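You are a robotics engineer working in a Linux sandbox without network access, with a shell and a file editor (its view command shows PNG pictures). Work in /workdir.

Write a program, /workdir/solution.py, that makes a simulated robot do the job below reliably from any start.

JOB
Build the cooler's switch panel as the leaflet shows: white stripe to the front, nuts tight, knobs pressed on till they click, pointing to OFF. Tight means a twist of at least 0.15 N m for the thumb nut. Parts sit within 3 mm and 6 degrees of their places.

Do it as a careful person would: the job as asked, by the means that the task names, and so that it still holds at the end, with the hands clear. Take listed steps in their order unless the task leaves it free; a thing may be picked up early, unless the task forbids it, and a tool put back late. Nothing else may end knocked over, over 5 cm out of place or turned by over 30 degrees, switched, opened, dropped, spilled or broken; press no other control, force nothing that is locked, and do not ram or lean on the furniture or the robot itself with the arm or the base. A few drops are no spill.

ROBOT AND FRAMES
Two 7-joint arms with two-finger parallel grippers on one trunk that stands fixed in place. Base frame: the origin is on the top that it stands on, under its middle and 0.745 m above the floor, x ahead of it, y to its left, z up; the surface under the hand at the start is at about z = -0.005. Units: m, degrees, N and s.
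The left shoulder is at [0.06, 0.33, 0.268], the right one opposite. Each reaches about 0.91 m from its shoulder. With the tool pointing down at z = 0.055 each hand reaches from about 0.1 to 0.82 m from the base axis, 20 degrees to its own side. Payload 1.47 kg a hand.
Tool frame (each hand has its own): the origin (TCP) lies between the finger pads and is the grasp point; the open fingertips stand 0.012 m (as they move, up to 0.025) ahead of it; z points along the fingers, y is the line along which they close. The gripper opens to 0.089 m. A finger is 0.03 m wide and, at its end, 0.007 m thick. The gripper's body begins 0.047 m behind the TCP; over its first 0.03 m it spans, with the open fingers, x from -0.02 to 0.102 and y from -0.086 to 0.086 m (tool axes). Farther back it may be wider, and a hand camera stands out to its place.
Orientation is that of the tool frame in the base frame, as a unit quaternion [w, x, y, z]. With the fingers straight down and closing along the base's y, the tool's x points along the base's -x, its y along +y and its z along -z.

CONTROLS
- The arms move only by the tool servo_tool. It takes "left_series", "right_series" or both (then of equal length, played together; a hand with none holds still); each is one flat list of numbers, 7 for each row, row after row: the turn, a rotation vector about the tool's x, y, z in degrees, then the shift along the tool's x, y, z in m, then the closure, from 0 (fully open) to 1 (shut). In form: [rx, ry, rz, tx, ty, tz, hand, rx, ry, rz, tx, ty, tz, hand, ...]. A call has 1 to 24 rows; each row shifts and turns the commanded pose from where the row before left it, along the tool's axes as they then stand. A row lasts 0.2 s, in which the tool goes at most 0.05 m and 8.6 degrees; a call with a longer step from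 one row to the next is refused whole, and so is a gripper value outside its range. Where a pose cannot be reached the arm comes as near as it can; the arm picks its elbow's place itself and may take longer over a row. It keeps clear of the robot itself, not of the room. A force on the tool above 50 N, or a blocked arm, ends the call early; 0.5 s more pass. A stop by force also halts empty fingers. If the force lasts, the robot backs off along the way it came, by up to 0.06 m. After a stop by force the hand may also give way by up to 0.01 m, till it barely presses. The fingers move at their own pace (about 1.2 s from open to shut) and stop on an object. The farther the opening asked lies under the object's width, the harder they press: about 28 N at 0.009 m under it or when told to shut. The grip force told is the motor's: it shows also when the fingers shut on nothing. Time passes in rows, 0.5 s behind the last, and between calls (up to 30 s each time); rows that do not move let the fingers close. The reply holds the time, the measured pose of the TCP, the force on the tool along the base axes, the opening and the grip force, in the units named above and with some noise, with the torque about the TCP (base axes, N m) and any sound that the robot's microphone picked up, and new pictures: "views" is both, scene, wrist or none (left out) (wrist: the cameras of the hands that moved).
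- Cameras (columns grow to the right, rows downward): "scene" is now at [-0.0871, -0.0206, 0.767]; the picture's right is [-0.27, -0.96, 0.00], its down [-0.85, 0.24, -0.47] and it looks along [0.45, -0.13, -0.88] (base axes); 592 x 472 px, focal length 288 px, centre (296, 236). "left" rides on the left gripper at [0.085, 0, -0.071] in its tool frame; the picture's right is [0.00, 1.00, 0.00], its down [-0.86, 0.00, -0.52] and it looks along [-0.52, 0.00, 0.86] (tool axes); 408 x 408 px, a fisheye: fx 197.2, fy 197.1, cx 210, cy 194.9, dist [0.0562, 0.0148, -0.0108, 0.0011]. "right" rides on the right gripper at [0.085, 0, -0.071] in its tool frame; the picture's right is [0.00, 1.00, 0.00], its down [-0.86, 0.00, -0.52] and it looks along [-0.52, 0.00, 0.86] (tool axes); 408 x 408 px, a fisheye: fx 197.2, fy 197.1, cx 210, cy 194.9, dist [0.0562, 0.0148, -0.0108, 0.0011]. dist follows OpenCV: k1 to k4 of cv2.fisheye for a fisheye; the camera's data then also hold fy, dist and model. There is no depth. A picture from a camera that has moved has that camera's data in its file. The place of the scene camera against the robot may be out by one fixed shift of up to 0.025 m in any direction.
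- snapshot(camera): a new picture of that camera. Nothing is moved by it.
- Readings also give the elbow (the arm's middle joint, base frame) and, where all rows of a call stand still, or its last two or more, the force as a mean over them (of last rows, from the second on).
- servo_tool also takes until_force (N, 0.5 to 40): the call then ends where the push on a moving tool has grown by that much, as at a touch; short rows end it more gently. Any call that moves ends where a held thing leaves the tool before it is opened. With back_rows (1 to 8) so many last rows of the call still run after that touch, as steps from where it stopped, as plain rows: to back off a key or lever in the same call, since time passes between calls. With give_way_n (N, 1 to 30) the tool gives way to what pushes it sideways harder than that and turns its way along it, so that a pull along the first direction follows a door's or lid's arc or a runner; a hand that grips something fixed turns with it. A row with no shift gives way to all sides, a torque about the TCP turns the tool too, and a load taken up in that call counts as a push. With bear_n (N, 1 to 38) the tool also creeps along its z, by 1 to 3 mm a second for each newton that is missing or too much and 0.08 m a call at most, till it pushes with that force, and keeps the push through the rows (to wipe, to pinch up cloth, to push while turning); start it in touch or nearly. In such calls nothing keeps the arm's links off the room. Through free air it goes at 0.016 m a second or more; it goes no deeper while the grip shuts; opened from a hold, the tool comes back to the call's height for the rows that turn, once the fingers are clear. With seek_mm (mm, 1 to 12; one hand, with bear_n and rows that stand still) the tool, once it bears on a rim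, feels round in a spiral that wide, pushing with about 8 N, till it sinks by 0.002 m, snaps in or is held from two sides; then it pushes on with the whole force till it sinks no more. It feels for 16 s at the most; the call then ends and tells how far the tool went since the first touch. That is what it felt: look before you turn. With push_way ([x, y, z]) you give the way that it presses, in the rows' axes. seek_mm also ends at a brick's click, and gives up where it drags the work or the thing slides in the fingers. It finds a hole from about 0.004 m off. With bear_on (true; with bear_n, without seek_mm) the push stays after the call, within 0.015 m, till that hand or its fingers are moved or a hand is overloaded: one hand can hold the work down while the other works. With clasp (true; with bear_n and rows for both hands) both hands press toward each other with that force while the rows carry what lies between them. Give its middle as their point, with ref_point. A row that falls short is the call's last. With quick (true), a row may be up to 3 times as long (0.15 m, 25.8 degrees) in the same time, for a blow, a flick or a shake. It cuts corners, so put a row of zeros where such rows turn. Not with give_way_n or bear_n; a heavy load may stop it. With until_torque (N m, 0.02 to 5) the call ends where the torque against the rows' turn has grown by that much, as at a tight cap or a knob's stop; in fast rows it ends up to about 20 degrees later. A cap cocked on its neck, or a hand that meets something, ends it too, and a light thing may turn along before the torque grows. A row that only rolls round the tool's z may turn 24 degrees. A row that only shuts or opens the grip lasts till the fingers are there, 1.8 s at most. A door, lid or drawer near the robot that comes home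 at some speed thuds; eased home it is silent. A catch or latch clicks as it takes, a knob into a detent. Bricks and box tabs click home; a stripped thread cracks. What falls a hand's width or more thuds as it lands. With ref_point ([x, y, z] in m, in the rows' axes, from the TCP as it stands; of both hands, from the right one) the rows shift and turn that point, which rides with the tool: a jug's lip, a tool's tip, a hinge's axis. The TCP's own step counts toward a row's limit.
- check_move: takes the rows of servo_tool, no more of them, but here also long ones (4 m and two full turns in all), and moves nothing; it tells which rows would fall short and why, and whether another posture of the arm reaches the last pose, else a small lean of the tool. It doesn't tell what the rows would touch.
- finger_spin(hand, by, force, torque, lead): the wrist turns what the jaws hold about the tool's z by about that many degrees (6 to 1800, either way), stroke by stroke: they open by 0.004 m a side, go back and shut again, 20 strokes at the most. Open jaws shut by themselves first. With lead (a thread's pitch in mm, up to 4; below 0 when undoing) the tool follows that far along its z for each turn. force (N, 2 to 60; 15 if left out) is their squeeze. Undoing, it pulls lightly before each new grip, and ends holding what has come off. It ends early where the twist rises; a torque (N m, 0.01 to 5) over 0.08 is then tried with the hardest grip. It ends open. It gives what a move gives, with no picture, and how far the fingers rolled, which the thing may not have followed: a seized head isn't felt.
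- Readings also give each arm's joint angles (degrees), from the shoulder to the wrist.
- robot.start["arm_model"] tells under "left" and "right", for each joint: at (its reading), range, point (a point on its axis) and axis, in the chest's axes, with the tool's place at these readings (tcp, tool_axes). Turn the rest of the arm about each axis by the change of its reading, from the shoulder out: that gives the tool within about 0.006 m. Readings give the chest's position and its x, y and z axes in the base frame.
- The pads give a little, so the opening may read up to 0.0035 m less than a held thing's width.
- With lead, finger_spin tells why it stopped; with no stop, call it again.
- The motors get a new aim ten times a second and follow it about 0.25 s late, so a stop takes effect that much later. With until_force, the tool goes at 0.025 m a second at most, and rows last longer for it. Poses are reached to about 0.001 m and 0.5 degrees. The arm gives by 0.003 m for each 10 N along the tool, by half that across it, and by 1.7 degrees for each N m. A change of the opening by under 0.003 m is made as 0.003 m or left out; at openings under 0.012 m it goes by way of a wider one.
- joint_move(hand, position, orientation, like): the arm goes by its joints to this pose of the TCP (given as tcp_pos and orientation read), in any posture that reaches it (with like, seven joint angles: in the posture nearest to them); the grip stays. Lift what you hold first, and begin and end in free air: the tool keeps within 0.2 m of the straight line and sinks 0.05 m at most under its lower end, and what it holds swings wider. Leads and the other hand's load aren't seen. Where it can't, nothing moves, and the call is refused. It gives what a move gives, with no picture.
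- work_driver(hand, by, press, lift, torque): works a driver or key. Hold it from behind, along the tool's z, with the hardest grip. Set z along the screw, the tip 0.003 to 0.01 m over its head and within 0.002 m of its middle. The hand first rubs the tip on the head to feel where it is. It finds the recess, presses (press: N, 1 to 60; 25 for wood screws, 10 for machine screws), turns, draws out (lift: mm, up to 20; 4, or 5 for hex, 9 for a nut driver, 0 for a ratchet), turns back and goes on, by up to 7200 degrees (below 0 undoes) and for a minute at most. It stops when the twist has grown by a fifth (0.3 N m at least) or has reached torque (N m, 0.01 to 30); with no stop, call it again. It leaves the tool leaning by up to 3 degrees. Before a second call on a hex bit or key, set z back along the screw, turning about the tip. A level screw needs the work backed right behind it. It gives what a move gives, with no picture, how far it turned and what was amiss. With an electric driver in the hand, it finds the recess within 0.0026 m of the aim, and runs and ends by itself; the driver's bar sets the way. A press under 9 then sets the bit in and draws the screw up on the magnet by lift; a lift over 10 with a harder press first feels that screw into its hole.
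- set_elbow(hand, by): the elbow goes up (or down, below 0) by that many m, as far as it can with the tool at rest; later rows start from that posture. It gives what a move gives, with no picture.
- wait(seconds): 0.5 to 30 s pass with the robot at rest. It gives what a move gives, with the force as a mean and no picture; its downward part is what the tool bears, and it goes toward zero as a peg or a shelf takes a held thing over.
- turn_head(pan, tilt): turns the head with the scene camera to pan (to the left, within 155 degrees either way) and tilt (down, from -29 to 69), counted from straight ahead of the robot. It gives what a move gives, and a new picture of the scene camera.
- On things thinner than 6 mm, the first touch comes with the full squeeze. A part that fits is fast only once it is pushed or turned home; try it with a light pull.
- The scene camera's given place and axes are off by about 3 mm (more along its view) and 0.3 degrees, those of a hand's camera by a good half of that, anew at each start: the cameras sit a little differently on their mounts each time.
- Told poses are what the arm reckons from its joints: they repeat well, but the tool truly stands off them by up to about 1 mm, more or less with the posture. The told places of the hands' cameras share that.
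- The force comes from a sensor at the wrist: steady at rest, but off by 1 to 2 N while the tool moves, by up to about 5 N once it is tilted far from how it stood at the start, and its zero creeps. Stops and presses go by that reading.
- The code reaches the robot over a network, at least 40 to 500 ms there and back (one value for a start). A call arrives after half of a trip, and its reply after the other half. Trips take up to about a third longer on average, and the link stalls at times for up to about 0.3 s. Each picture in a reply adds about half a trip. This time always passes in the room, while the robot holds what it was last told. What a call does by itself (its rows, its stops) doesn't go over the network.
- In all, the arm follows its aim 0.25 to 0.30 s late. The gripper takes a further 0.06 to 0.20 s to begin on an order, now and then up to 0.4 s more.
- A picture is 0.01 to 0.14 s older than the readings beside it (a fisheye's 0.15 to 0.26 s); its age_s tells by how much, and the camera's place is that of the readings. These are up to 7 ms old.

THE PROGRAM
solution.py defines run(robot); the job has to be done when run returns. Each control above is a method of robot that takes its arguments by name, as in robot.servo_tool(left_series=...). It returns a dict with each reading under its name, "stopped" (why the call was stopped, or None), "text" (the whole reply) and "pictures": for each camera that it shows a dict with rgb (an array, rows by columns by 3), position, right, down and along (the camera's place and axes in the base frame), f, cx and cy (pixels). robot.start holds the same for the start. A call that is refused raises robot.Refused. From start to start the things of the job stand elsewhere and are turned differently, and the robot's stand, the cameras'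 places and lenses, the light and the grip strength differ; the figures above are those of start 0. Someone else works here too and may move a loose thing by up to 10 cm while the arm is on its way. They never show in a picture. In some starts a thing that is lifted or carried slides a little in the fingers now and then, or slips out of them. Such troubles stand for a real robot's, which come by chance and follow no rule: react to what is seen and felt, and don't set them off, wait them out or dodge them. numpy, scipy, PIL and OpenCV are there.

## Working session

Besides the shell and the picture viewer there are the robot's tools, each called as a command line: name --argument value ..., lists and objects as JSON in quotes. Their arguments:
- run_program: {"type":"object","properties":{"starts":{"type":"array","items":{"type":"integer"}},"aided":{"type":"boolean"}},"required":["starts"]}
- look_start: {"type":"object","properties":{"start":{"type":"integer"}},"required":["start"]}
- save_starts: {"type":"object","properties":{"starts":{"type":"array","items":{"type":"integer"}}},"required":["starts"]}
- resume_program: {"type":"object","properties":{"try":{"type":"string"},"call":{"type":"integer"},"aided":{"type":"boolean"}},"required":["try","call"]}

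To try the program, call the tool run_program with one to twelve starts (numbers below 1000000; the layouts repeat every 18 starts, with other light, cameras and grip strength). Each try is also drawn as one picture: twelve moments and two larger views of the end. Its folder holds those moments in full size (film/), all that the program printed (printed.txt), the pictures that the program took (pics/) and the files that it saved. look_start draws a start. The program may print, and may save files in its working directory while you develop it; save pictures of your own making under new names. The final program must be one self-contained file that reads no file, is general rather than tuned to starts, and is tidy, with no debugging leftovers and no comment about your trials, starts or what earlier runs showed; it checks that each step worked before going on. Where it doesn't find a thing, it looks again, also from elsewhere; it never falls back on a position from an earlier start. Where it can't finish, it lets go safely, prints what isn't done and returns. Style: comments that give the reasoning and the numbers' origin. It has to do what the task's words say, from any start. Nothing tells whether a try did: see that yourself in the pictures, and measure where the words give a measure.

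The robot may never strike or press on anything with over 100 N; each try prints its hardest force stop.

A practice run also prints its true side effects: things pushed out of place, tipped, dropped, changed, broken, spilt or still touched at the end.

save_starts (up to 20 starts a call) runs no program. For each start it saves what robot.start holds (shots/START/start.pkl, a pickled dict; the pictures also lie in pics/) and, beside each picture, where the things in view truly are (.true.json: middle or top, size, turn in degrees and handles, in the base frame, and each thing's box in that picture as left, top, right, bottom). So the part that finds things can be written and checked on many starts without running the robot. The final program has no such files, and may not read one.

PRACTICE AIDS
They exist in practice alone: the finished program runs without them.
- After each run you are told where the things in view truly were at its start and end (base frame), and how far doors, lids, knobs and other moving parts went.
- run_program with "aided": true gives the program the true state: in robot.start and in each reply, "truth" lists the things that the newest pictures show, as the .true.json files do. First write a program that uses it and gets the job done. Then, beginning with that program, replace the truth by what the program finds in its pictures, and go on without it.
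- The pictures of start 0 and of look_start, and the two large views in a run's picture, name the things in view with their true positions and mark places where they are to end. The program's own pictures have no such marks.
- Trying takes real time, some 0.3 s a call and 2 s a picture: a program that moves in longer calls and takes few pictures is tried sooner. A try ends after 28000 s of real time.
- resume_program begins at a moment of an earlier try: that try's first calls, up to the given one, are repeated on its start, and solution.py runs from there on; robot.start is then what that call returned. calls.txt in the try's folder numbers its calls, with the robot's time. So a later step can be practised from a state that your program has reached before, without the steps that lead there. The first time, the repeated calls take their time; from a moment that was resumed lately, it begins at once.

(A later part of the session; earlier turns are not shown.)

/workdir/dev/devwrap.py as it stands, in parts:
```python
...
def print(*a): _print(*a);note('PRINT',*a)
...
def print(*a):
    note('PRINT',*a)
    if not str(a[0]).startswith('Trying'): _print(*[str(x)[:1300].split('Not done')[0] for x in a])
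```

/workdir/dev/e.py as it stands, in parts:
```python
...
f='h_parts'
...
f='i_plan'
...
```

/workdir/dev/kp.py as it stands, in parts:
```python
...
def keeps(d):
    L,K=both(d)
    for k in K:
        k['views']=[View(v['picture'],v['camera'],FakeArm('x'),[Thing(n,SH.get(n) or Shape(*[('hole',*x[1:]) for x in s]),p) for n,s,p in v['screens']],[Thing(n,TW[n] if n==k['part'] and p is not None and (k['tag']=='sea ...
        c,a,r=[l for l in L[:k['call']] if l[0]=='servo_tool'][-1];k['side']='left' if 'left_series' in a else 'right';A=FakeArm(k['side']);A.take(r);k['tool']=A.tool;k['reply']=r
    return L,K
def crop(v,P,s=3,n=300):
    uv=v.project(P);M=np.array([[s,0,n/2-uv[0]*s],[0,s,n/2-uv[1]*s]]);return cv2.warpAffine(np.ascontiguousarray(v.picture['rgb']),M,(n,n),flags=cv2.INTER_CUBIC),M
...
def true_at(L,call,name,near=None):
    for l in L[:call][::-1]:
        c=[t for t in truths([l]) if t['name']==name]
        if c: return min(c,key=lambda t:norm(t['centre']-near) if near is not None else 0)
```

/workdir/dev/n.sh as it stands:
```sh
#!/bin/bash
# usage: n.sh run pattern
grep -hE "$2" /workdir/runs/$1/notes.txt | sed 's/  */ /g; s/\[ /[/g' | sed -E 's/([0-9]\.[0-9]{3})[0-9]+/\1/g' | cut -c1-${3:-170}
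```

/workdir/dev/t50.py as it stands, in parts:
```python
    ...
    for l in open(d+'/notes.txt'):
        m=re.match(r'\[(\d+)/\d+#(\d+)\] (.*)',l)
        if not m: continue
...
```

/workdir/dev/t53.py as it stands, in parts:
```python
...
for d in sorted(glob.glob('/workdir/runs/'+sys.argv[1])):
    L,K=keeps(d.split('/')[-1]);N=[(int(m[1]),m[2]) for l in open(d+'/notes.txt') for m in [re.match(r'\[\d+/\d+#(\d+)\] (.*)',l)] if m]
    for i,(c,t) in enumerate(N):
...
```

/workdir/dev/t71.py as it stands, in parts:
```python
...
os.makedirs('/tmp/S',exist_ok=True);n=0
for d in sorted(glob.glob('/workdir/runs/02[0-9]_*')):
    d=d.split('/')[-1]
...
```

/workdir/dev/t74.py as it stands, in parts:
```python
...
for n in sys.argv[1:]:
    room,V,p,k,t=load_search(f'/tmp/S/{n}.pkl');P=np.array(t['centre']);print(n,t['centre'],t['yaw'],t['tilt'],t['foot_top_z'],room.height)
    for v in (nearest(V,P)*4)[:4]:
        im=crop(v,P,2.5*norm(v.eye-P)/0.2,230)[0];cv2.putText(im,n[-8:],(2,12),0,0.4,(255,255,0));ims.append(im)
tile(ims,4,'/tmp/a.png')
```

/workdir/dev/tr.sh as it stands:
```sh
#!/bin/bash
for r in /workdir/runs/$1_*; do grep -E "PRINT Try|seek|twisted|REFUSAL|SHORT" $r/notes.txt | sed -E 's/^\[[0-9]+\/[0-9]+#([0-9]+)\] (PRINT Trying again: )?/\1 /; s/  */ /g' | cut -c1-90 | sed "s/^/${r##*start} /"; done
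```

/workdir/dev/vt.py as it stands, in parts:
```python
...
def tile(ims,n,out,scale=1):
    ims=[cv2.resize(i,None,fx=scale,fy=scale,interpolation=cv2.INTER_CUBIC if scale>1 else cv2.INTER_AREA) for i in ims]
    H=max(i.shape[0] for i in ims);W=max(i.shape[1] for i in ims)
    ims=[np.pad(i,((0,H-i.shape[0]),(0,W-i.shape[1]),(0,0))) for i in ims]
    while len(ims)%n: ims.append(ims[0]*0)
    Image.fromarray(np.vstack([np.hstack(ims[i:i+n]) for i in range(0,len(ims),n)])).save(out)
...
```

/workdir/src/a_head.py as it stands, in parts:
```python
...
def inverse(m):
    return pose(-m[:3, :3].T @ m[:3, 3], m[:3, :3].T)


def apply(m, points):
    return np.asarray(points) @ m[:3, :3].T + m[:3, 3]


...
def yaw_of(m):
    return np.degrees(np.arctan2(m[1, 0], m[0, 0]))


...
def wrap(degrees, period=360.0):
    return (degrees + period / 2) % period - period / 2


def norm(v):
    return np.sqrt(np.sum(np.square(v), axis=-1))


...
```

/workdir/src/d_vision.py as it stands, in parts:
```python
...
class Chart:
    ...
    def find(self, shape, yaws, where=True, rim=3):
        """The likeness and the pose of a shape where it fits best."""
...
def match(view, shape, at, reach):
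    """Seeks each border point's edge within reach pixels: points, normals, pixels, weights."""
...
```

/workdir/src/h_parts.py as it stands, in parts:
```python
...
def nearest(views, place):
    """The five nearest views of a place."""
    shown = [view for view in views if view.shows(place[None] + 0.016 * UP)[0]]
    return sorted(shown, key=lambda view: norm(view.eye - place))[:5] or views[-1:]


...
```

run_program --starts '[112,113,114,115,116,117,118,119]' --aided true

```text
start 112: the program ran to its end; ended at 970 s after 511 calls; force stops 0; side effects: none; picture: runs/026_start112/film.png
truly, at the start (base frame, m): blue switch middle [0.375, 0.337, 0.012], turned 176.0 degrees; black switch middle [0.381, 0.432, 0.012], turned 179.0 degrees; yellow switch middle [0.332, 0.25, 0.012], turned -176.0 degrees; capacitor middle [0.405, 0.283, 0.003], turned 161.0 degrees; pilot lamp middle [0.417, 0.187, 0.008], turned -109.0 degrees; fuse holder middle [0.513, 0.341, 0.008], turned 112.0 degrees; face plate middle [0.389, 0.01, 0.005], turned -75.0 degrees; thumb nut middle [0.388, -0.2, -0.001], turned -19.0 degrees; thumb nut middle [0.442, -0.202, -0.001], turned 37.0 degrees; pointer knob middle [0.209, -0.172, 0.001], turned -49.0 degrees; pointer knob middle [0.257, -0.271, 0.001], turned -110.0 degrees; pointer knob middle [0.263, -0.364, 0.001], turned -108.0 degrees; panel chassis middle [0.276, 0.023, 0.023], turned -89.0 degrees; panel leaflet middle [0.615, 0.018, 0.125], turned -90.0 degrees
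truly, at the end (base frame, m): blue switch middle [0.278, 0.095, 0.023], turned -88.0 degrees; black switch middle [0.28, 0.023, 0.023], turned -88.0 degrees; yellow switch middle [0.283, -0.049, 0.023], turned -88.0 degrees; fuse holder middle [0.277, -0.013, 0.019], turned 55.0 degrees; face plate middle [0.276, 0.024, 0.016], turned -88.0 degrees; thumb nut middle [0.388, -0.2, -0.001], turned -19.0 degrees; thumb nut middle [0.442, -0.202, -0.001], turned 37.0 degrees; pointer knob middle [0.209, -0.172, 0.001], turned -49.0 degrees; pointer knob middle [0.257, -0.271, 0.001], turned -110.0 degrees; pointer knob middle [0.263, -0.364, 0.001], turned -108.0 degrees
The panel is built.

start 113: the program ran to its end; ended at 765 s after 447 calls; force stops 0; side effects: none; picture: runs/026_start113/film.png
truly, at the start (base frame, m): blue switch middle [0.226, 0.052, 0.013], turned -90.0 degrees; black switch middle [0.052, 0.129, 0.013], turned 44.0 degrees; yellow switch middle [0.131, -0.166, 0.013], turned 58.0 degrees; capacitor middle [0.313, 0.038, 0.003], turned 8.0 degrees; pilot lamp middle [0.093, -0.089, 0.008], turned -160.0 degrees; fuse holder middle [0.339, -0.153, 0.009], turned -149.0 degrees; face plate middle [0.481, -0.149, 0.006], turned -42.0 degrees; thumb nut middle [0.552, -0.352, 0.0], turned 39.0 degrees; thumb nut middle [0.584, -0.304, 0.0], turned 38.0 degrees; pointer knob middle [0.393, -0.401, 0.002], turned -11.0 degrees; pointer knob middle [0.464, -0.454, 0.002], turned -76.0 degrees; pointer knob middle [0.629, -0.525, 0.002], turned -66.0 degrees; panel leaflet middle [0.599, -0.014, 0.125], turned -44.0 degrees; panel chassis middle [0.329, -0.227, 0.023], turned -44.0 degrees
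truly, at the end (base frame, m): blue switch middle [0.279, -0.175, 0.024], turned -44.0 degrees; black switch middle [0.332, -0.224, 0.024], turned -44.0 degrees; yellow switch middle [0.383, -0.274, 0.024], turned -44.0 degrees; capacitor middle [0.248, -0.151, 0.014], turned 136.0 degrees; pilot lamp middle [0.303, -0.202, 0.019], turned -173.0 degrees; fuse holder middle [0.354, -0.252, 0.02], turned -73.0 degrees; face plate middle [0.273, -0.312, 0.015], turned -44.0 degrees; thumb nut middle [0.552, -0.352, 0.0], turned 39.0 degrees; thumb nut middle [0.584, -0.304, 0.0], turned 38.0 degrees; pointer knob middle [0.389, -0.412, 0.002], turned -7.0 degrees; pointer knob middle [0.464, -0.454, 0.002], turned -76.0 degrees; pointer knob middle [0.629, -0.525, 0.002], turned -66.0 degrees
Stopped, because the face plate is nowhere to be found within reach.

start 114: the program ran to its end; ended at 2361 s after 761 calls; force stops 0; side effects: none; picture: runs/026_start114/film.png
truly, at the start (base frame, m): blue switch middle [0.224, 0.191, 0.014], turned -86.0 degrees; black switch middle [0.355, 0.261, 0.014], turned -76.0 degrees; yellow switch middle [0.138, 0.161, 0.014], turned -99.0 degrees; capacitor middle [0.323, 0.046, 0.005], turned 68.0 degrees; pilot lamp middle [0.174, 0.096, 0.01], turned 120.0 degrees; fuse holder middle [0.21, 0.295, 0.01], turned -9.0 degrees; face plate middle [0.414, -0.22, 0.007], turned 88.0 degrees; thumb nut middle [0.331, -0.333, 0.001], turned 43.0 degrees; thumb nut middle [0.341, -0.425, 0.001], turned 7.0 degrees; pointer knob middle [0.133, -0.235, 0.003], turned -55.0 degrees; pointer knob middle [0.276, -0.391, 0.003], turned -147.0 degrees; pointer knob middle [0.256, -0.457, 0.003], turned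 -107.0 degrees; panel leaflet middle [0.576, -0.115, 0.127], turned -94.0 degrees; panel chassis middle [0.243, -0.093, 0.025], turned -94.0 degrees
truly, at the end (base frame, m): blue switch middle [0.252, -0.021, 0.025], turned -94.0 degrees; black switch middle [0.247, -0.093, 0.025], turned -94.0 degrees; yellow switch middle [0.242, -0.165, 0.025], turned -94.0 degrees; capacitor middle [0.253, 0.018, 0.02], turned 86.0 degrees; pilot lamp middle [0.246, -0.057, 0.021], turned 117.0 degrees; fuse holder middle [0.241, -0.129, 0.021], turned 17.0 degrees; face plate middle [0.286, 0.158, 0.007], turned 179.0 degrees; thumb nut middle [0.331, -0.333, 0.001], turned 43.0 degrees; thumb nut middle [0.341, -0.425, 0.001], turned 7.0 degrees; pointer knob middle [0.117, -0.093, 0.003], turned -146.0 degrees; pointer knob middle [0.276, -0.391, 0.003], turned -147.0 degrees; pointer knob middle [0.256, -0.457, 0.003], turned -107.0 degrees
Stopped, because the capacitor is nowhere to be found within reach.

start 115: the program ran to its end; ended at 1867 s after 800 calls; force stops 0; side effects: none; picture: runs/026_start115/film.png
truly, at the start (base frame, m): blue switch middle [0.022, -0.089, 0.017], turned -43.0 degrees; yellow switch middle [0.086, -0.118, 0.017], turned -10.0 degrees; capacitor middle [0.319, -0.29, 0.008], turned -122.0 degrees; pilot lamp middle [0.047, 0.226, 0.013], turned 18.0 degrees; fuse holder middle [0.043, -0.159, 0.013], turned -118.0 degrees; face plate middle [0.368, -0.086, 0.01], turned -27.0 degrees; thumb nut middle [0.5, -0.24, 0.004], turned 50.0 degrees; thumb nut middle [0.586, -0.334, 0.004], turned 70.0 degrees; pointer knob middle [0.402, -0.337, 0.006], turned 19.0 degrees; pointer knob middle [0.51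, -0.378, 0.006], turned 177.0 degrees; pointer knob middle [0.656, -0.353, 0.006], turned -13.0 degrees; panel leaflet middle [0.542, 0.015, 0.13], turned -40.0 degrees; panel chassis middle [0.281, -0.163, 0.028], turned -44.0 degrees
truly, at the end (base frame, m): blue switch middle [0.114, 0.09, 0.014], turned 168.0 degrees; black switch middle [0.284, -0.16, 0.028], turned -44.0 degrees; yellow switch middle [0.336, -0.209, 0.028], turned -44.0 degrees; capacitor middle [0.231, 0.041, 0.006], turned 77.0 degrees; pilot lamp middle [0.255, -0.138, 0.024], turned -169.0 degrees; fuse holder middle [0.307, -0.188, 0.024], turned -42.0 degrees; face plate middle [0.278, 0.173, 0.02], turned -118.0 degrees; thumb nut middle [0.5, -0.24, 0.004], turned 50.0 degrees; thumb nut middle [0.586, -0.334, 0.004], turned 70.0 degrees; pointer knob middle [0.402, -0.337, 0.006], turned 19.0 degrees; pointer knob middle [0.51, -0.378, 0.006], turned 177.0 degrees; pointer knob middle [0.656, -0.353, 0.006], turned -13.0 degrees
Stopped, because forty goes did not do it.

start 116: the program ran to its end; ended at 764 s after 393 calls; force stops 0; side effects: none; picture: runs/026_start116/film.png
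truly, at the start (base frame, m): blue switch middle [0.252, 0.025, 0.015], turned 47.0 degrees; black switch middle [0.055, 0.075, 0.015], turned 173.0 degrees; yellow switch middle [0.296, -0.095, 0.015], turned -14.0 degrees; capacitor middle [0.235, 0.084, 0.005], turned 11.0 degrees; pilot lamp middle [0.371, -0.2, 0.01], turned 112.0 degrees; fuse holder middle [0.026, -0.238, 0.011], turned -65.0 degrees; face plate middle [0.278, -0.316, 0.008], turned -75.0 degrees; thumb nut middle [0.394, -0.445, 0.002], turned -28.0 degrees; thumb nut middle [0.288, -0.527, 0.002], turned -7.0 degrees; pointer knob middle [0.11, -0.539, 0.004], turned -79.0 degrees; pointer knob middle [0.214, -0.582, 0.004], turned 140.0 degrees; pointer knob middle [0.326, -0.623, 0.004], turned -111.0 degrees; panel leaflet middle [0.511, -0.235, 0.128], turned -83.0 degrees; panel chassis middle [0.179, -0.282, 0.025], turned -83.0 degrees
truly, at the end (base frame, m): blue switch middle [0.174, -0.209, 0.026], turned -83.0 degrees; black switch middle [0.182, -0.28, 0.026], turned -83.0 degrees; yellow switch middle [0.19, -0.352, 0.026], turned -83.0 degrees; capacitor middle [0.165, -0.17, 0.02], turned 97.0 degrees; pilot lamp middle [0.174, -0.245, 0.021], turned 87.0 degrees; fuse holder middle [0.183, -0.316, 0.022], turned -179.0 degrees; face plate middle [0.274, -0.271, 0.008], turned -83.0 degrees; thumb nut middle [0.394, -0.445, 0.002], turned -28.0 degrees; thumb nut middle [0.288, -0.527, 0.002], turned -7.0 degrees; pointer knob middle [0.11, -0.539, 0.004], turned -79.0 degrees; pointer knob middle [0.214, -0.582, 0.004], turned 140.0 degrees; pointer knob middle [0.326, -0.623, 0.004], turned -111.0 degrees
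Stopped, because the face plate is nowhere to be found within reach.

start 117: the program ran to its end; ended at 2119 s after 676 calls; force stops 0; side effects: none; picture: runs/026_start117/film.png
truly, at the start (base frame, m): blue switch middle [0.346, 0.386, 0.011], turned -97.0 degrees; black switch middle [0.412, 0.44, 0.011], turned -93.0 degrees; yellow switch middle [0.214, 0.271, 0.011], turned -70.0 degrees; capacitor middle [0.24, 0.593, 0.002], turned -136.0 degrees; pilot lamp middle [0.447, 0.129, 0.007], turned 112.0 degrees; fuse holder middle [0.455, 0.185, 0.007], turned -177.0 degrees; face plate middle [0.386, 0.118, 0.004], turned -96.0 degrees; thumb nut middle [0.439, -0.061, -0.002], turned -13.0 degrees; thumb nut middle [0.331, -0.194, -0.002], turned -41.0 degrees; pointer knob middle [0.164, -0.025, 0.0], turned -81.0 degrees; pointer knob middle [0.088, -0.167, 0.0], turned -163.0 degrees; pointer knob middle [0.11, -0.25, 0.0], turned -103.0 degrees; panel leaflet middle [0.586, 0.046, 0.124], turned -96.0 degrees; panel chassis middle [0.254, 0.079, 0.022], turned -96.0 degrees
truly, at the end (base frame, m): blue switch middle [0.266, 0.151, 0.022], turned -96.0 degrees; black switch middle [0.258, 0.079, 0.022], turned -96.0 degrees; yellow switch middle [0.251, 0.008, 0.022], turned -96.0 degrees; capacitor middle [0.266, 0.195, 0.018], turned 90.0 degrees; fuse holder middle [0.25, 0.044, 0.018], turned 178.0 degrees; face plate middle [0.386, 0.118, 0.004], turned -96.0 degrees; thumb nut middle [0.439, -0.061, -0.002], turned -13.0 degrees; thumb nut middle [0.331, -0.194, -0.002], turned -41.0 degrees; pointer knob middle [0.126, 0.071, 0.0], turned 79.0 degrees; pointer knob middle [0.088, -0.167, 0.0], turned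 -163.0 degrees; pointer knob middle [0.379, -0.128, 0.0], turned 138.0 degrees
Stopped, because forty goes did not do it.

start 118: the program ran to its end; ended at 759 s after 420 calls; force stops 0; side effects: none; picture: runs/026_start118/film.png
truly, at the start (base frame, m): blue switch middle [0.411, 0.52, 0.014], turned -122.0 degrees; black switch middle [0.667, 0.468, 0.014], turned 90.0 degrees; yellow switch middle [0.448, 0.461, 0.014], turned 12.0 degrees; capacitor middle [0.497, 0.328, 0.004], turned -92.0 degrees; pilot lamp middle [0.727, 0.302, 0.009], turned 130.0 degrees; fuse holder middle [0.795, 0.311, 0.01], turned 115.0 degrees; face plate middle [0.421, 0.12, 0.007], turned 54.0 degrees; thumb nut middle [0.253, 0.071, 0.001], turned -77.0 degrees; thumb nut middle [0.235, -0.05, 0.001], turned -43.0 degrees; pointer knob middle [0.137, 0.184, 0.003], turned -100.0 degrees; pointer knob middle [0.065, 0.116, 0.003], turned -164.0 degrees; pointer knob middle [0.151, 0.047, 0.003], turned -148.0 degrees; panel leaflet middle [0.583, 0.035, 0.126], turned -133.0 degrees; panel chassis middle [0.344, 0.258, 0.024], turned -133.0 degrees
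truly, at the end (base frame, m): blue switch middle [0.395, 0.307, 0.025], turned -133.0 degrees; black switch middle [0.346, 0.255, 0.025], turned -133.0 degrees; yellow switch middle [0.296, 0.203, 0.025], turned -133.0 degrees; capacitor middle [0.418, 0.339, 0.015], turned -133.0 degrees; pilot lamp middle [0.368, 0.284, 0.02], turned 148.0 degrees; fuse holder middle [0.318, 0.232, 0.021], turned -10.0 degrees; face plate middle [0.379, 0.167, 0.007], turned -137.0 degrees; thumb nut middle [0.252, 0.069, 0.001], turned -79.0 degrees; thumb nut middle [0.235, -0.05, 0.001], turned -43.0 degrees; pointer knob middle [0.137, 0.184, 0.003], turned -100.0 degrees; pointer knob middle [0.065, 0.116, 0.003], turned -164.0 degrees; pointer knob middle [0.151, 0.047, 0.003], turned -148.0 degrees; panel leaflet middle [0.583, 0.035, 0.126], turned -133.0 degrees
Stopped, because the face plate is nowhere to be found within reach.

start 119: the program ran to its end; ended at 820 s after 432 calls; force stops 0; side effects: none; picture: runs/026_start119/film.png
truly, at the start (base frame, m): blue switch middle [0.306, 0.361, 0.012], turned 22.0 degrees; black switch middle [0.415, 0.442, 0.012], turned -79.0 degrees; yellow switch middle [0.186, 0.171, 0.012], turned -35.0 degrees; capacitor middle [0.159, 0.252, 0.003], turned -162.0 degrees; pilot lamp middle [0.271, 0.534, 0.008], turned 74.0 degrees; fuse holder middle [0.271, 0.429, 0.008], turned 46.0 degrees; face plate middle [0.37, 0.092, 0.005], turned -99.0 degrees; thumb nut middle [0.324, -0.098, -0.001], turned -29.0 degrees; thumb nut middle [0.381, -0.231, -0.001], turned 30.0 degrees; pointer knob middle [0.239, -0.105, 0.001], turned -36.0 degrees; pointer knob middle [0.309, -0.206, 0.001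], turned -135.0 degrees; pointer knob middle [0.13, -0.216, 0.001], turned -141.0 degrees; panel leaflet middle [0.581, 0.157, 0.125], turned -89.0 degrees; panel chassis middle [0.268, 0.109, 0.023], turned -92.0 degrees
truly, at the end (base frame, m): blue switch middle [0.273, 0.181, 0.023], turned -92.0 degrees; black switch middle [0.271, 0.109, 0.023], turned -92.0 degrees; yellow switch middle [0.268, 0.037, 0.023], turned -92.0 degrees; capacitor middle [0.271, 0.22, 0.014], turned -92.0 degrees; pilot lamp middle [0.268, 0.145, 0.019], turned -79.0 degrees; fuse holder middle [0.265, 0.073, 0.019], turned -77.0 degrees; face plate middle [0.373, 0.025, 0.005], turned -88.0 degrees; thumb nut middle [0.338, -0.101, 0.003], turned -76.0 degrees; thumb nut middle [0.381, -0.231, -0.001], turned 30.0 degrees; pointer knob middle [0.239, -0.105, 0.001], turned -36.0 degrees; pointer knob middle [0.309, -0.206, 0.001], turned -135.0 degrees; pointer knob middle [0.13, -0.216, 0.001], turned -141.0 degrees
Stopped, because the face plate is nowhere to be found within reach.
```

```bash
cd /workdir/dev && cat > t77.py <<'EOF'
from kp import *
import re
ims=[]
for d in sorted(glob.glob('/workdir/runs/'+sys.argv[1])):
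    L,K=keeps(d.split('/')[-1]);N=[(int(m[1]),m[2]) for l in open(d+'/notes.txt') for m in [re.match(r'\[\d+/\d+#(\d+)\] (.*)',l)] if m]
    for c,t in N:
        if not t.startswith('LETGO'): continue
        k=next(k for k in K if k['call']>c and k['tag']=='search');tr=true_at(L,k['call'],k['part'],k['at'][:3,3]);P=np.array(tr['centre']);ch=k['views'][0].neighbours[0].pose
        print(d[-3:],c,k['part'],t[t.index('<'):],'->',(apply(inverse(ch),P)*1000).round(),'yaw',round(wrap(tr['yaw']-yaw_of(ch))),'tilt',tr.get('tilt'),tr['foot_top_z'])
        for v in (nearest(k['views'],P)*2)[:2]:
            im=crop(v,P,(0.65 if 'plate' in k['part'] else 2.2)*norm(v.eye-P)/0.2,220)[0];cv2.putText(im,f'{d[-3:]}:{c}',(2,12),0,0.4,(255,255,0));ims.append(im)
tile(ims,6,'/tmp/a.png')
EOF
python t77.py '026_*'
```

```text
112 222 capacitor <[277.1 111.3 112.2] y92.8 l179.8> -> [-87.  49.  19.] yaw -152 tilt 72 [-0.004, 0.023]
112 367 face plate <[276.9 -10.4 111.8] y92.1 l179.8> -> [34. -1. 46.] yaw 1 tilt 0 [0.024, 0.05]
112 426 face plate <[273.8  40.1 112.2] y94.1 l179.7> -> [-17. -14.  37.] yaw 0 tilt 29 [0.002, 0.053]
113 243 capacitor <[ 255.3 -158.5  111.3] y-41.5 l179.7> -> [-112.    0.   25.] yaw 0 tilt 60 [0.004, 0.03]
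113 362 face plate <[ 328.1 -240.5  110.9] y-48.1 l179.7> -> [ 20. -99.  23.] yaw 0 tilt 176 [-0.007, 0.037]
114 209 capacitor <[254.   17.8 112.9] y83.5 l179.8> -> [-110.    2.   27.] yaw 180 tilt 14 [0.005, 0.034]
115 236 capacitor <[241.2 -94.3 115.2] y-27.8 l179.8> -> [-99.  37.  19.] yaw 90 tilt 109 [0.003, 0.027]
116 234 capacitor <[ 137.3 -168.7  116.8] y-82.5 l179.9> -> [-117.  -52.   16.] yaw -10 tilt 13 [-0.005, 0.024]
116 304 face plate <[ 186.3 -247.5  117.2] y-83.7 l179.9> -> [ 1. 96. 14.] yaw 0 tilt 180 [-0.005, 0.021]
117 204 capacitor <[257.5 189.7 109.1] y-92.8 l179.8> -> [-116.   -0.   28.] yaw -174 tilt 67 [0.002, 0.035]
118 244 capacitor <[419.7 349.7 111.7] y38.3 l179.7> -> [-118.   -6.   30.] yaw -11 tilt 0 [0.013, 0.034]
118 330 face plate <[318.9 227.7 112.2] y47.0 l179.8> -> [41. 89. 14.] yaw -4 tilt 180 [-0.006, 0.02]
119 202 capacitor <[269.2 218.8 110.1] y115.7 l165.0> -> [-107.   -7.   31.] yaw 28 tilt 0 [0.011, 0.032]
119 289 face plate <[264.5  71.  111.3] y87.2 l179.8> -> [40. -0. 46.] yaw -1 tilt 0 [0.024, 0.05]
119 343 face plate <[279.   46.2 111.2] y83.0 l179.8> -> [ 80. 109.  14.] yaw 4 tilt 180 [-0.008, 0.018]
```

View /tmp/a.png

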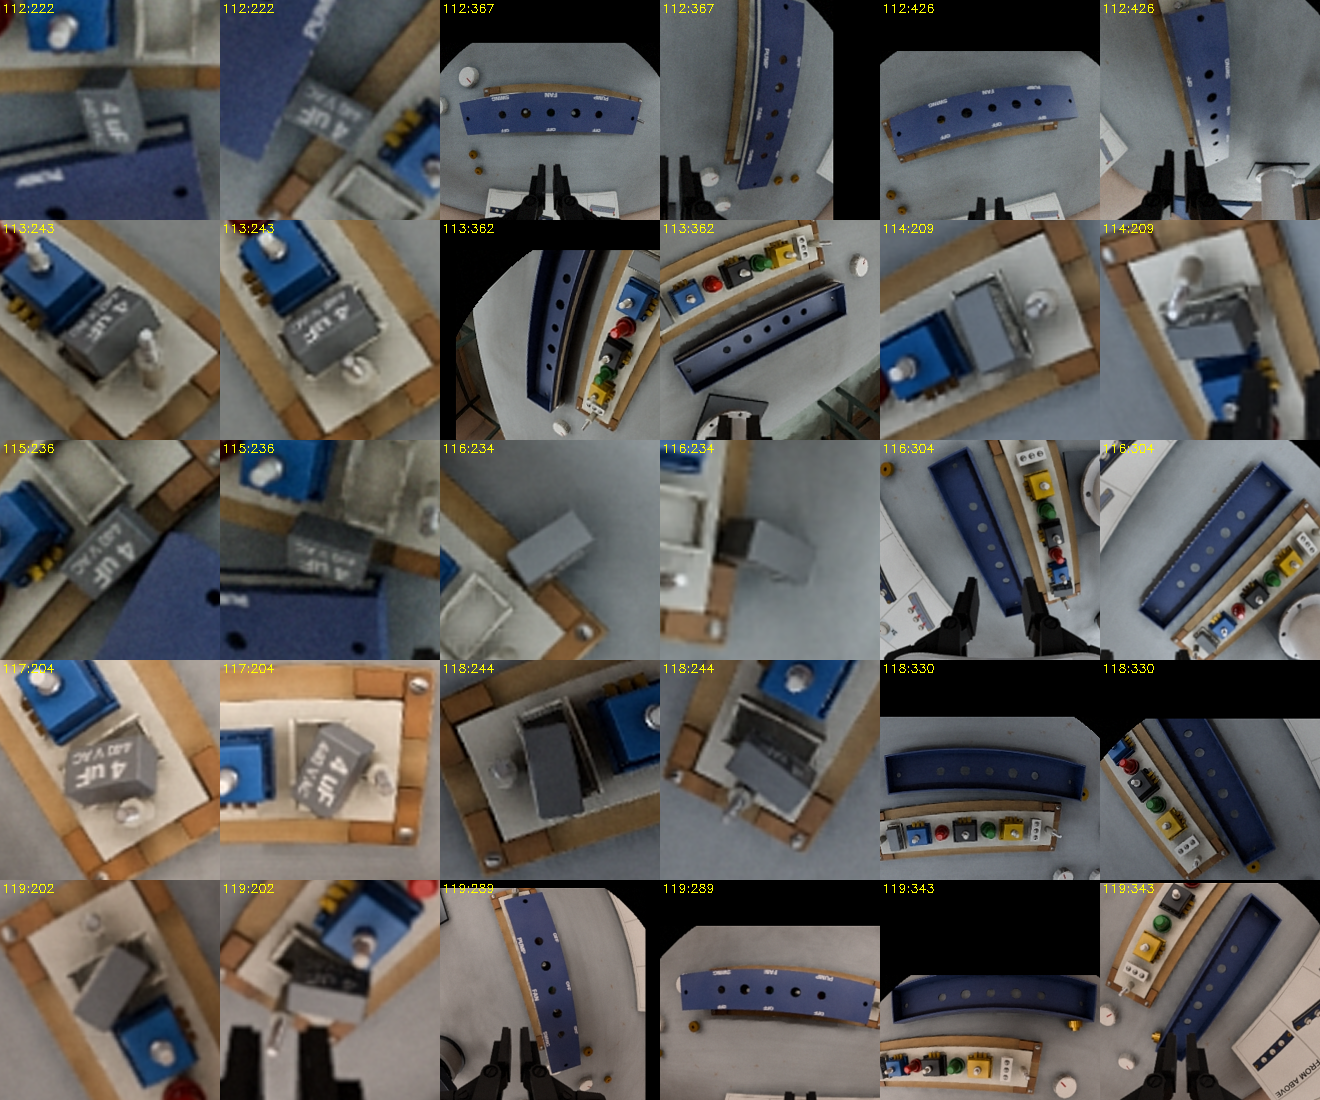

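```bash
cd /workdir/dev && cat > t78.py <<'EOF'
from kp import *
import re
tot=0
for d in sorted(glob.glob('/workdir/runs/0[12]*')):
    try: N=[(int(m[1]),int(m[2]),m[3]) for l in open(d+'/notes.txt') for m in [re.match(r'\[(\d+)/\d+#(\d+)\] (.*)',l)] if m]
    except FileNotFoundError: continue
    tot+=sum(t.startswith('grip') for _,_,t in N)
    for i,(tm,c,t) in enumerate(N):
        if 'slipped' in t:
            g=next(x for x in N[:i][::-1] if x[2].startswith('grip'));f=next((x[2] for x in N[i:] if x[2].startswith('found')),'')
            print(d[14:],t[24:44],'dt',tm-g[0],'calls',c-g[1],re.sub(' +',' ',f[f.find('<'):]))
print(tot)
EOF
python t78.py; cd ..; for s in 114 117; do echo == $s; dev/n.sh 026_start$s "PRINT|found|PLAN|measure|grip|short" 150 | awk -F'#' '{split($2,a,"]"); if (a[1]>=204) print}' | head -24; done
```

```text
013_start26  yellow switch slipp dt 3 calls 2 <[323.9 29.9 -6.5] y27.2 l0.0>
019_start45 pointer knob slipped dt 1 calls 1 <[ 125.4 -239.3 6.5] y-173.4 l180.0>
020_start60 black switch slipped dt 18 calls 12 <[ 122.5 -302.1 10.3] y-85.8 l117.0>
020_start62 black switch slipped dt 6 calls 4 <[406.1 -15.8 15.4] y53.8 l117.0>
020_start62 blue switch slipped  dt 5 calls 3 <[ 228.6 -114.4 -5.6] y-23.3 l0.0>
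020_start62 face plate slipped o dt 2 calls 1 <[311. 13.3 -5.6] y-79.0 l0.0>
020_start62 thumb nut slipped ou dt 1 calls 1 <[ 314.3 -545. 8.7] y-18.3 l180.0>
020_start63 black switch slipped dt 2 calls 1 <[445.9 643.5 -3.9] y-95.5 l0.0>
020_start66 blue switch slipped  dt 7 calls 5 
021_start77 pointer knob slipped dt 10 calls 7 <[255. -9.9 -8. ] y68.6 l0.0> T[1.0 -0.1 1.0 y-0.6 l0]
021_start78 black switch slipped dt 1 calls 1 <[675.4 420.2 -5.1] y-118.2 l0.0> T[-0.1 -0.2 1.1 y1.2 l0]
021_start79 yellow switch slippe dt 7 calls 6 <[77.9 59.3 19.4] y-3.2 l117.0> T[-0.7 0.8 -35.4 y-2.8 l117]
022_start80 fuse holder slipped  dt 2 calls 1 <[242.6 0.7 4.6] y-150.8 l98.0> T[-0.2 0.1 -13.6 y147.8 l98]
022_start80 fuse holder slipped  dt 8 calls 4 <[366.8 63.5 -6. ] y0.0 l0.0> T[0.2 0.5 1.0 y66.0 l0]
022_start80 fuse holder slipped  dt 2 calls 1 <[421.9 113.3 4.6] y57.9 l98.0> T[0.3 -0.3 -13.6 y-0.9 l98]
022_start80 thumb nut slipped ou dt 6 calls 2 <[ 450.3 -834. -6. ] y0.0 l0.0> T[1.7 -2.0 1.0 y-88.0 l180]
022_start80 pointer knob slipped dt 4 calls 2 <[ 283.6 -407.3 11.8] y112.0 l180.0> T[-19.6 -15.7 -19.8 y-180.0 l148]
022_start80 pointer knob slipped dt 21 calls 13 <[388.4 89.3 11.8] y-136.0 l180.0> T[-0.4 -0.3 -16.8 y-40.0 l180]
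022_start80 pointer knob slipped dt 11 calls 6 <[401.8 49.3 11.8] y-152.0 l180.0> T[-0.8 -0.3 -16.8 y-176.0 l180]
022_start81 thumb nut slipped ou dt 1 calls 1 <[380. -9.3 8.7] y-144.9 l180.0> T[-62.0 -27.7 -18.7 y-108.1 l46]
022_start82 blue switch slipped  dt 2 calls 1 <[411.8 514.2 -5.6] y-115.4 l0.0> T[-0.5 -0.5 1.6 y0.4 l0]
022_start82 thumb nut slipped ou dt 4 calls 2 <[195. 220.9 5.2] y-156.3 l90.0> T[-2.2 6.5 -9.2 y-134.7 l180]
022_start82 pointer knob slipped dt 5 calls 2 <[191.7 -89.6 -5.6] y-161.6 l0.0> T[0.3 -0.4 1.6 y-0.4 l0]
022_start84 black switch slipped dt 2 calls 1 <[ 272.3 -205.3 7.2] y63.1 l90.0> T[0.5 -0.4 -13.2 y-147.1 l90]
022_start84 pointer knob slipped dt 3 calls 2 <[291. 33.5 -7.5] y-106.4 l0.0> T[-0.0 -0.5 1.5 y-0.6 l0]
022_start88 fuse holder slipped  dt 1 calls 1 <[195.9 -77.3 -1.4] y0.0 l0.0> T[0.1 0.3 1.4 y50.0 l0]
023_start100 black switch slipped dt 2 calls 1 <[674.2 463. -4.9] y97.5 l0.0> T[-0.1 0.6 1.9 y-0.5 l0]
023_start93 face plate slipped o dt 2 calls 1 <[ 387.7 -132.9 -10.1] y-58.7 l0.0> T[-0.6 -0.1 1.1 y-0.3 l0]
023_start95 yellow switch slippe dt 8 calls 3 <[ 213.8 -222.4 13.1] y158.1 l90.0> T[-2.0 0.4 -13.1 y-96.1 l90]
023_start95 thumb nut slipped ou dt 2 calls 1 <[ 555.6 -358.4 9.2] y28.4 l90.0> T[-1.0 -0.3 -12.2 y-0.4 l90]
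024_start106 capacitor slipped ou dt 2 calls 1 <[ 269.5 -185.7 7.4] y55.9 l90.0> T[-0.5 0.4 -8.4 y135.1 l90]
024_start108 capacitor slipped ou dt 49 calls 22 <[142.7 -74. 17. ] y122.4 l180.0> T[0.3 -0.0 -20.0 y-179.4 l0]
024_start108 face plate slipped o dt 2 calls 1 <[394.2 -76.6 -4. ] y-48.5 l0.0> T[-0.2 -0.4 1.0 y-0.5 l0]
025_start111 face plate slipped o dt 1 calls 1 <[148. 74.2 -2.7] y70.1 l0.0> T[-0.0 -0.2 1.7 y-0.1 l0]
025_start111 face plate slipped o dt 3 calls 2 <[ 353.9 -259.8 26.3] y-53.3 l26.1> T[-0.4 -0.5 -16.3 y0.3 l26]
1192
== 114
[349/344#212] PRINT Trying again: (test) capacitor.
[364/393#221] found capacitor 0.739 <[251.1 27.1 17.8] y45.1 l102.3> T[2.3 1.1 -12.8 y40.9 l14]
[364/393#221] PRINT Trying again: no hand can bring what looks like the capacitor to its seat.
[399/554#230] found capacitor 0.385 <[251.8 8. 21.8] y-29.7 l97.9> T[0.2 -0.3 -16.8 y115.7 l14]
[399/554#230] PRINT Trying again: no hand can bring what looks like the capacitor to its seat.
[443/697#238] found capacitor 0.331 <[253.5 28.3 23.7] y-138.1 l101.9> T[-0.1 -0.1 -18.7 y-135.9 l14]
[443/697#238] PRINT Trying again: no hand can bring what looks like the capacitor to its seat.
[486/824#246] found capacitor 0.206 <[256.4 19.9 8.8] y87.1 l14.7> T[-0.8 -1.3 -3.8 y-1.1 l14]
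[486/825#246] PRINT Trying again: no hand can bring what looks like the capacitor to its seat.
[532/927#254] found capacitor 0.38 <[256.2 18.1 7.6] y85.6 l14.3> T[-0.7 -0.6 -2.6 y0.4 l14]
[532/928#254] PRINT Trying again: no hand can bring what looks like the capacitor to its seat.
[638/1132#276] found capacitor 0.313 <[141.4 -279.6 1.2] y-44.8 l90.0> T[122.1 297.7 3.8 y130.8 l14]
[638/1136#276] PLAN pointer knob left 100.7 False <[-2.1 2.1 30.8] y135.0 l165.0> [82. 15. -2. 124. 12. 28. 150.] [39. 13. 5. 119. -0. 63. 3.]
[677/1156#280] measure pointer knob 1 0.626 0 <[133.7 -234.5 -7.4] y-54.3 l0.0> 0.647 1.688 T[-0.7 -0.5 1.4 y-0.7 l0]
[686/1161#285] grip pointer knob 0.037 [-0.305 -0.461 1.188] [-0.5 0.7 -0.3]
[701/1177#294] PRINT Trying again: no hand can bring what looks like the capacitor to its seat.
[773/1373#316] found capacitor 0.246 <[65.9 -260.5 -7.4] y-92.1 l0.0> T[187.1 278.5 12.4 y178.1 l14]
[773/1374#316] PRINT Trying again: no hand can bring what looks like the capacitor to its seat.
[876/1584#340] found capacitor 0.232 <[-6.1 258.7 1.2] y134.6 l90.0> T[259.0 -251.2 3.8 y-48.6 l14]
[876/1584#340] PRINT Trying again: no hand can bring what looks like the capacitor to its seat.
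[1067/1895#392] found capacitor 0.348 <[-3.4 -277.3 1.2] y-135.0 l90.0> T[256.3 284.8 3.8 y-139.0 l14]
[1067/1896#392] PRINT Trying again: no hand can bring what looks like the capacitor to its seat.
[1113/1962#401] found capacitor 0.274 <[256.6 28.6 8.6] y-17.5 l81.7> T[-2.0 -0.3 -3.6 y103.5 l14]
[1113/1962#401] PRINT Trying again: no hand can bring what looks like the capacitor to its seat.
== 117
[364/399#207] PRINT Trying again: (test) capacitor.
[378/544#216] found capacitor 0.496 <[96.1 -18.3 -10.7] y-47.8 l0.0> T[169.9 213.3 12.7 y137.8 l67]
[378/545#216] PLAN capacitor left 259.8 True <[3. 0. 39.5] y-0.0 l165.0> [95. 1. -17. 135. 9. 57. 24.] [47. -26. -3. 162. -16. 55. -41.]
[415/562#219] measure capacitor 1 0.044 0 <[100.6 -9.1 6.9] y-78.6 l90.0> 20.34 94.05 T[175.7 206.2 -4.9 y168.6 l67]
[431/736#227] found capacitor 0.325 <[271.8 202.2 4.1] y-174.0 l36.2> T[-9.4 -2.2 -2.1 y-96.0 l67]
[431/736#227] PRINT Trying again: no hand can bring what looks like the capacitor to its seat.
[475/894#235] found capacitor 0.408 <[122.8 263.4 -2.1] y45.0 l90.0> T[143.2 -78.9 4.1 y45.0 l67]
[475/895#235] PRINT Trying again: no hand can bring what looks like the capacitor to its seat.
[521/1004#243] found capacitor 0.372 <[270.3 191.3 4.9] y-109.7 l22.9> T[-0.3 2.8 -2.9 y-160.3 l67]
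[521/1006#243] PRINT Trying again: no hand can bring what looks like the capacitor to its seat.
[565/1109#251] found capacitor 0.281 <[132.9 299.9 10.3] y-179.9 l180.0> T[133.1 -104.9 -8.3 y-90.1 l67]
[565/1110#251] PRINT Trying again: no hand can bring what looks like the capacitor to its seat.
[609/1209#259] found capacitor 0.335 <[276. 179.1 27.2] y-177.2 l90.0> T[-9.5 5.4 -25.2 y-92.8 l67]
[609/1214#259] PLAN capacitor right 53.42 False <[-0. 10.1 16.5] y99.6 l90.0> [65. 26. 3. 102. -2. 52. -24.] [69. 1. 12. 137. -0. 42. -12.]
[651/1235#266] measure capacitor 2 0.047 0 <[274.5 179.5 27.2] y-177.2 l90.0> 1.562 0.032 T[-8.0 5.1 -25.2 y-92.8 l67]
[663/1328#274] found capacitor 0.389 <[142.5 346.6 -2.1] y137.9 l90.0> T[133.9 -151.0 4.1 y-47.9 l67]
[663/1329#274] PRINT Trying again: no hand can bring what looks like the capacitor to its seat.
[706/1428#282] found capacitor 0.391 <[142.9 278.9 -2.1] y106.7 l90.0> T[133.6 -84.2 4.1 y-16.7 l67]
[706/1429#282] PRINT Trying again: no hand can bring what looks like the capacitor to its seat.
[810/1653#305] found capacitor 0.305 <[-73.4 291.2 6.9] y-27.7 l90.0> T[344.2 -86.9 -4.9 y117.7 l67]
[810/1654#305] PLAN capacitor right 340.3 False <[-0. 14.2 21.3] y-90.0 l120.0> [54. 45. 70. 114. -85. 62. -77.] [-70. 58. 76. 133. -1. 58. -110.]
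[843/1674#307] PRINT Trying again: the right arm has no clear way.
[843/1674#307] PLAN capacitor left 368.2 False <[-0. 14.2 21.3] y-90.0 l120.0> [141. -19. -4. 157. 9. 71. 15.] [89. 71. -38. 47. -11. 106. 124.]
[860/1687#315] measure capacitor 2 0.140 0 <[-74.7 301. -2.3] y-140.5 l90.0> 13.54 108.1 T[351.2 -107.0 4.3 y-129.5 l67]
```

```bash
cd /workdir; dev/n.sh 026_start115 "PRINT|found|PLAN|measure|grip|short" 170 | awk -F'#' '{split($2,a,"]"); if (a[1]>=236) print}' | sed -E 's/^\[[0-9]+\/[0-9]+//; s/\[[-0-9. ]+\] \[[-0-9. ]+\]$//; s/PRINT Trying again: //' | head -70
```

```text
#239] (test) capacitor.
#248] found capacitor 0.548 <[232.1 -72.1 3.2] y45.7 l23.3> T[0.2 1.0 -0.2 y0.3 l109]
#248] PLAN capacitor right 219.1 False <[-1.5 -0.3 29.1] y0.6 l176.1> 
#255] measure capacitor 2 0.436 0 <[233. -73.6 3.2] y52.9 l23.3> 1.723 7.224 T[-0.3 2.1 -0.2 y-6.9 l109]
#259] short stopped in row 20 (right hand): the force on the tool changed by as much as was asked; the commanded pose now lies on the row's line, as far along as 
#261] the hand does not get down to the capacitor.
#261] PLAN capacitor left 278.3 False <[-13.3 -0.6 39.7] y179.5 l141.7> 
#268] measure capacitor 2 0.313 0 <[232.4 -72.3 3.2] y44.8 l23.3> 1.406 8.086 T[-0.2 1.2 -0.2 y1.2 l109]
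#273] grip capacitor 0.036 
#282] PLAN capacitor right 62.88 False <[-6.4 -0.2 24.2] y179.8 l150.0> 
#289] measure capacitor 2 0.682 0 <[160.9 78.4 4.5] y158.4 l90.0> 8.025 66.76 T[-0.8 -1.1 -7.5 y123.6 l90]
#289] PLAN capacitor right 336 False <[-18.4 0. 16.5] y-33.2 l90.0> 
#295] measure capacitor 2 0.441 0 <[161.1 78.3 4.8] y160.5 l90.0> 0.395 2.065 T[-0.6 -0.7 -7.8 y121.5 l90]
#302] the fingers shut to 0 mm, which is not the width of the capacitor.
#325] found capacitor 0.245 <[121.8 385.8 4. ] y17.8 l90.0> T[108.1 -354.3 -7.0 y1.2 l90]
#325] no hand can bring what looks like the capacitor to its seat.
#334] found capacitor 1 <[195.5 -74.5 5. ] y91.6 l90.0> T[26.9 123.8 -8.0 y-72.6 l90]
#334] no hand can bring what looks like the capacitor to its seat.
#342] found capacitor 0.240 <[306.8 -11.7 13. ] y49.6 l90.0> T[-84.8 60.6 -16.0 y-30.6 l90]
#342] PLAN face plate left 112.5 False <[0. 0. 30.4] y-0.0 l180.0> 
#349] measure face plate 2 0.537 0 <[372. -85.6 -4.5] y-28.2 l0.0> 3.402 0.795 T[0.1 -0.3 1.5 y0.2 l0]
#354] grip face plate 0.058 
#368] PLAN capacitor left 187.4 False <[-0. 14.2 21.3] y-90.0 l120.0> 
#375] measure capacitor 2 0.020 0 <[326. 7.7 13. ] y53.7 l90.0> 27.32 4.146 T[-103.5 39.6 -16.0 y6.3 l90]
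#383] found capacitor 0.205 <[196. -82.7 20.8] y21.8 l102.5> T[36.4 113.6 -23.8 y38.2 l90]
#383] no hand can bring what looks like the capacitor to its seat.
#391] found capacitor 0.240 <[192.5 -56.3 47.6] y64.3 l90.0> T[46.0 90.0 -50.6 y-4.3 l90]
#391] PLAN capacitor left 48.27 False <[-18.4 0. 16.5] y-160.9 l90.0> 
#397] measure capacitor 2 0.046 0 <[194.1 -56.5 47.6] y63.7 l90.0> 1.611 0.614 T[44.3 90.1 -50.6 y-3.7 l90]
#451] found capacitor 0.380 <[390.5 357.5 4. ] y179.2 l90.0> T[-167.1 -323.8 -7.0 y-119.2 l90]
#451] no hand can bring what looks like the capacitor to its seat.
#459] found capacitor 0.317 <[198.3 -61.8 40. ] y130.0 l107.5> T[40.0 96.0 -43.0 y-70.0 l90]
#459] PLAN capacitor left 85.81 False <[18.4 -0.7 10.7] y-180.0 l72.5> 
#466] measure capacitor 2 0.154 0 <[199.4 -63.2 40. ] y130.3 l107.5> 1.805 0.357 T[38.9 97.4 -43.0 y-70.3 l90]
#473] the fingers shut to 6 mm, which is not the width of the capacitor.
#473] PLAN capacitor right 117.8 False <[18.4 -0.7 10.7] y0.0 l72.5> 
#481] measure capacitor 2 0.100 0 <[200.5 -62.3 40. ] y130.1 l107.5> 1.39 0.217 T[37.8 96.5 -43.0 y-70.1 l90]
#534] found capacitor 0.591 <[238.3 -102. 19.3] y-171.9 l95.7> T[-0.1 150.5 -22.3 y-128.1 l90]
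#534] PLAN capacitor left 327.9 False <[29.4 -2.2 16.6] y173.0 l99.3> 
#541] measure capacitor 2 0.310 0 <[239.2 -104.7 19.3] y-174.3 l95.7> 2.874 2.381 T[-0.7 152.9 -22.3 y-125.7 l90]
#545] short stopped in row 15 (left hand): the force on the tool changed by as much as was asked; the commanded pose now lies on the row's line, as far along as
#547] the hand does not get down to the capacitor.
#547] PLAN capacitor left 381.8 False <[29.4 -2.2 16.6] y-7.0 l99.3> 
#553] measure capacitor 2 0.633 0 <[235.6 -107.8 19.3] y-173.4 l95.7> 4.704 0.897 T[2.8 156.1 -22.3 y-126.6 l90]
#558] grip capacitor 0.03 
#571] PLAN capacitor right 242.5 False <[21.3 -1.6 18.8] y174.7 l114.3> 
#579] measure capacitor 2 0.209 0 <[319.5 -28.9 5.6] y-87.6 l84.3> 19.43 179.7 T[-95.2 77.9 -8.6 y147.6 l90]
#579] PLAN capacitor left 164.2 False <[-19.2 -1.5 22.9] y3.7 l125.7> 
#587] measure capacitor 2 0.265 0 <[335.8 -46.5 8. ] y99.0 l95.7> 24.12 179.5 T[-97.2 80.4 -11.0 y-39.0 l90]
#587] PLAN capacitor right 244.3 False <[21.3 -1.6 18.8] y174.7 l114.3> 
#595] measure capacitor 2 0.29 0 <[318.9 -28.7 5. ] y-92.0 l90.0> 24.76 176.4 T[-95.1 77.3 -8.0 y152.0 l90]
#595] PLAN capacitor left 350.2 False <[22.6 -0. 20.9] y180.0 l120.0> 
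#603] measure capacitor 2 0.3 0 <[329. -40.3 17.2] y-47.1 l180.0> 19.65 90 T[-98.0 81.3 -20.2 y107.1 l90]
#603] PLAN capacitor left 351 False <[4.4 0. -10.2] y-0.0 l30.0> 
#609] measure capacitor 2 0.288 0 <[329.2 -40.3 16.9] y132.5 l180.0> 0.293 179.6 T[-98.2 81.3 -19.9 y-72.5 l90]
#609] PLAN capacitor left 351.8 False <[-4.4 0. -10.2] y180.0 l30.0> 
#615] measure capacitor 2 0.328 0 <[328.9 -40.1 16.6] y132.3 l180.0> 0.418 0.193 T[-97.9 81.1 -19.6 y-72.3 l90]
#620] grip capacitor 0.03 
#634] PLAN capacitor right 410 False <[-18.4 -0. 16.5] y-16.1 l90.0> 
#642] measure capacitor 2 0.336 0 <[116.9 88.3 16.6] y-136.4 l180.0> 14.98 179.2 T[114.1 -47.3 -19.6 y-167.6 l90]
#642] PLAN capacitor right 192 False <[-4.4 0. -10.2] y180.0 l30.0> 
#648] measure capacitor 2 0.217 0 <[119.1 88.8 16.9] y-135.8 l180.0> 2.256 0.586 T[111.9 -47.8 -19.9 y-168.2 l90]
#653] grip capacitor 0.03 
#654] the right arm has no clear way.
#663] PLAN capacitor right 275.9 False <[0. -4.8 -10.8] y-90.0 l30.0> 
#670] measure capacitor 2 0.346 0 <[111.2 88.4 16.4] y-109.7 l180.0> 3.375 3.349 T[119.8 -47.4 -19.4 y165.7 l90]
#674] short stopped in row 21 (right hand): the force on the tool changed by as much as was asked; the commanded pose now lies on the row's line, as far along a
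#676] the hand does not get down to the capacitor.
#676] PLAN capacitor right 229 False <[-4.4 0. -10.2] y-180.0 l30.0> 
#683] measure capacitor 2 0.215 0 <[106.9 72.6 4.3] y3.4 l90.0> 20.37 90.09 T[121.4 -41.8 -7.3 y73.6 l90]
```

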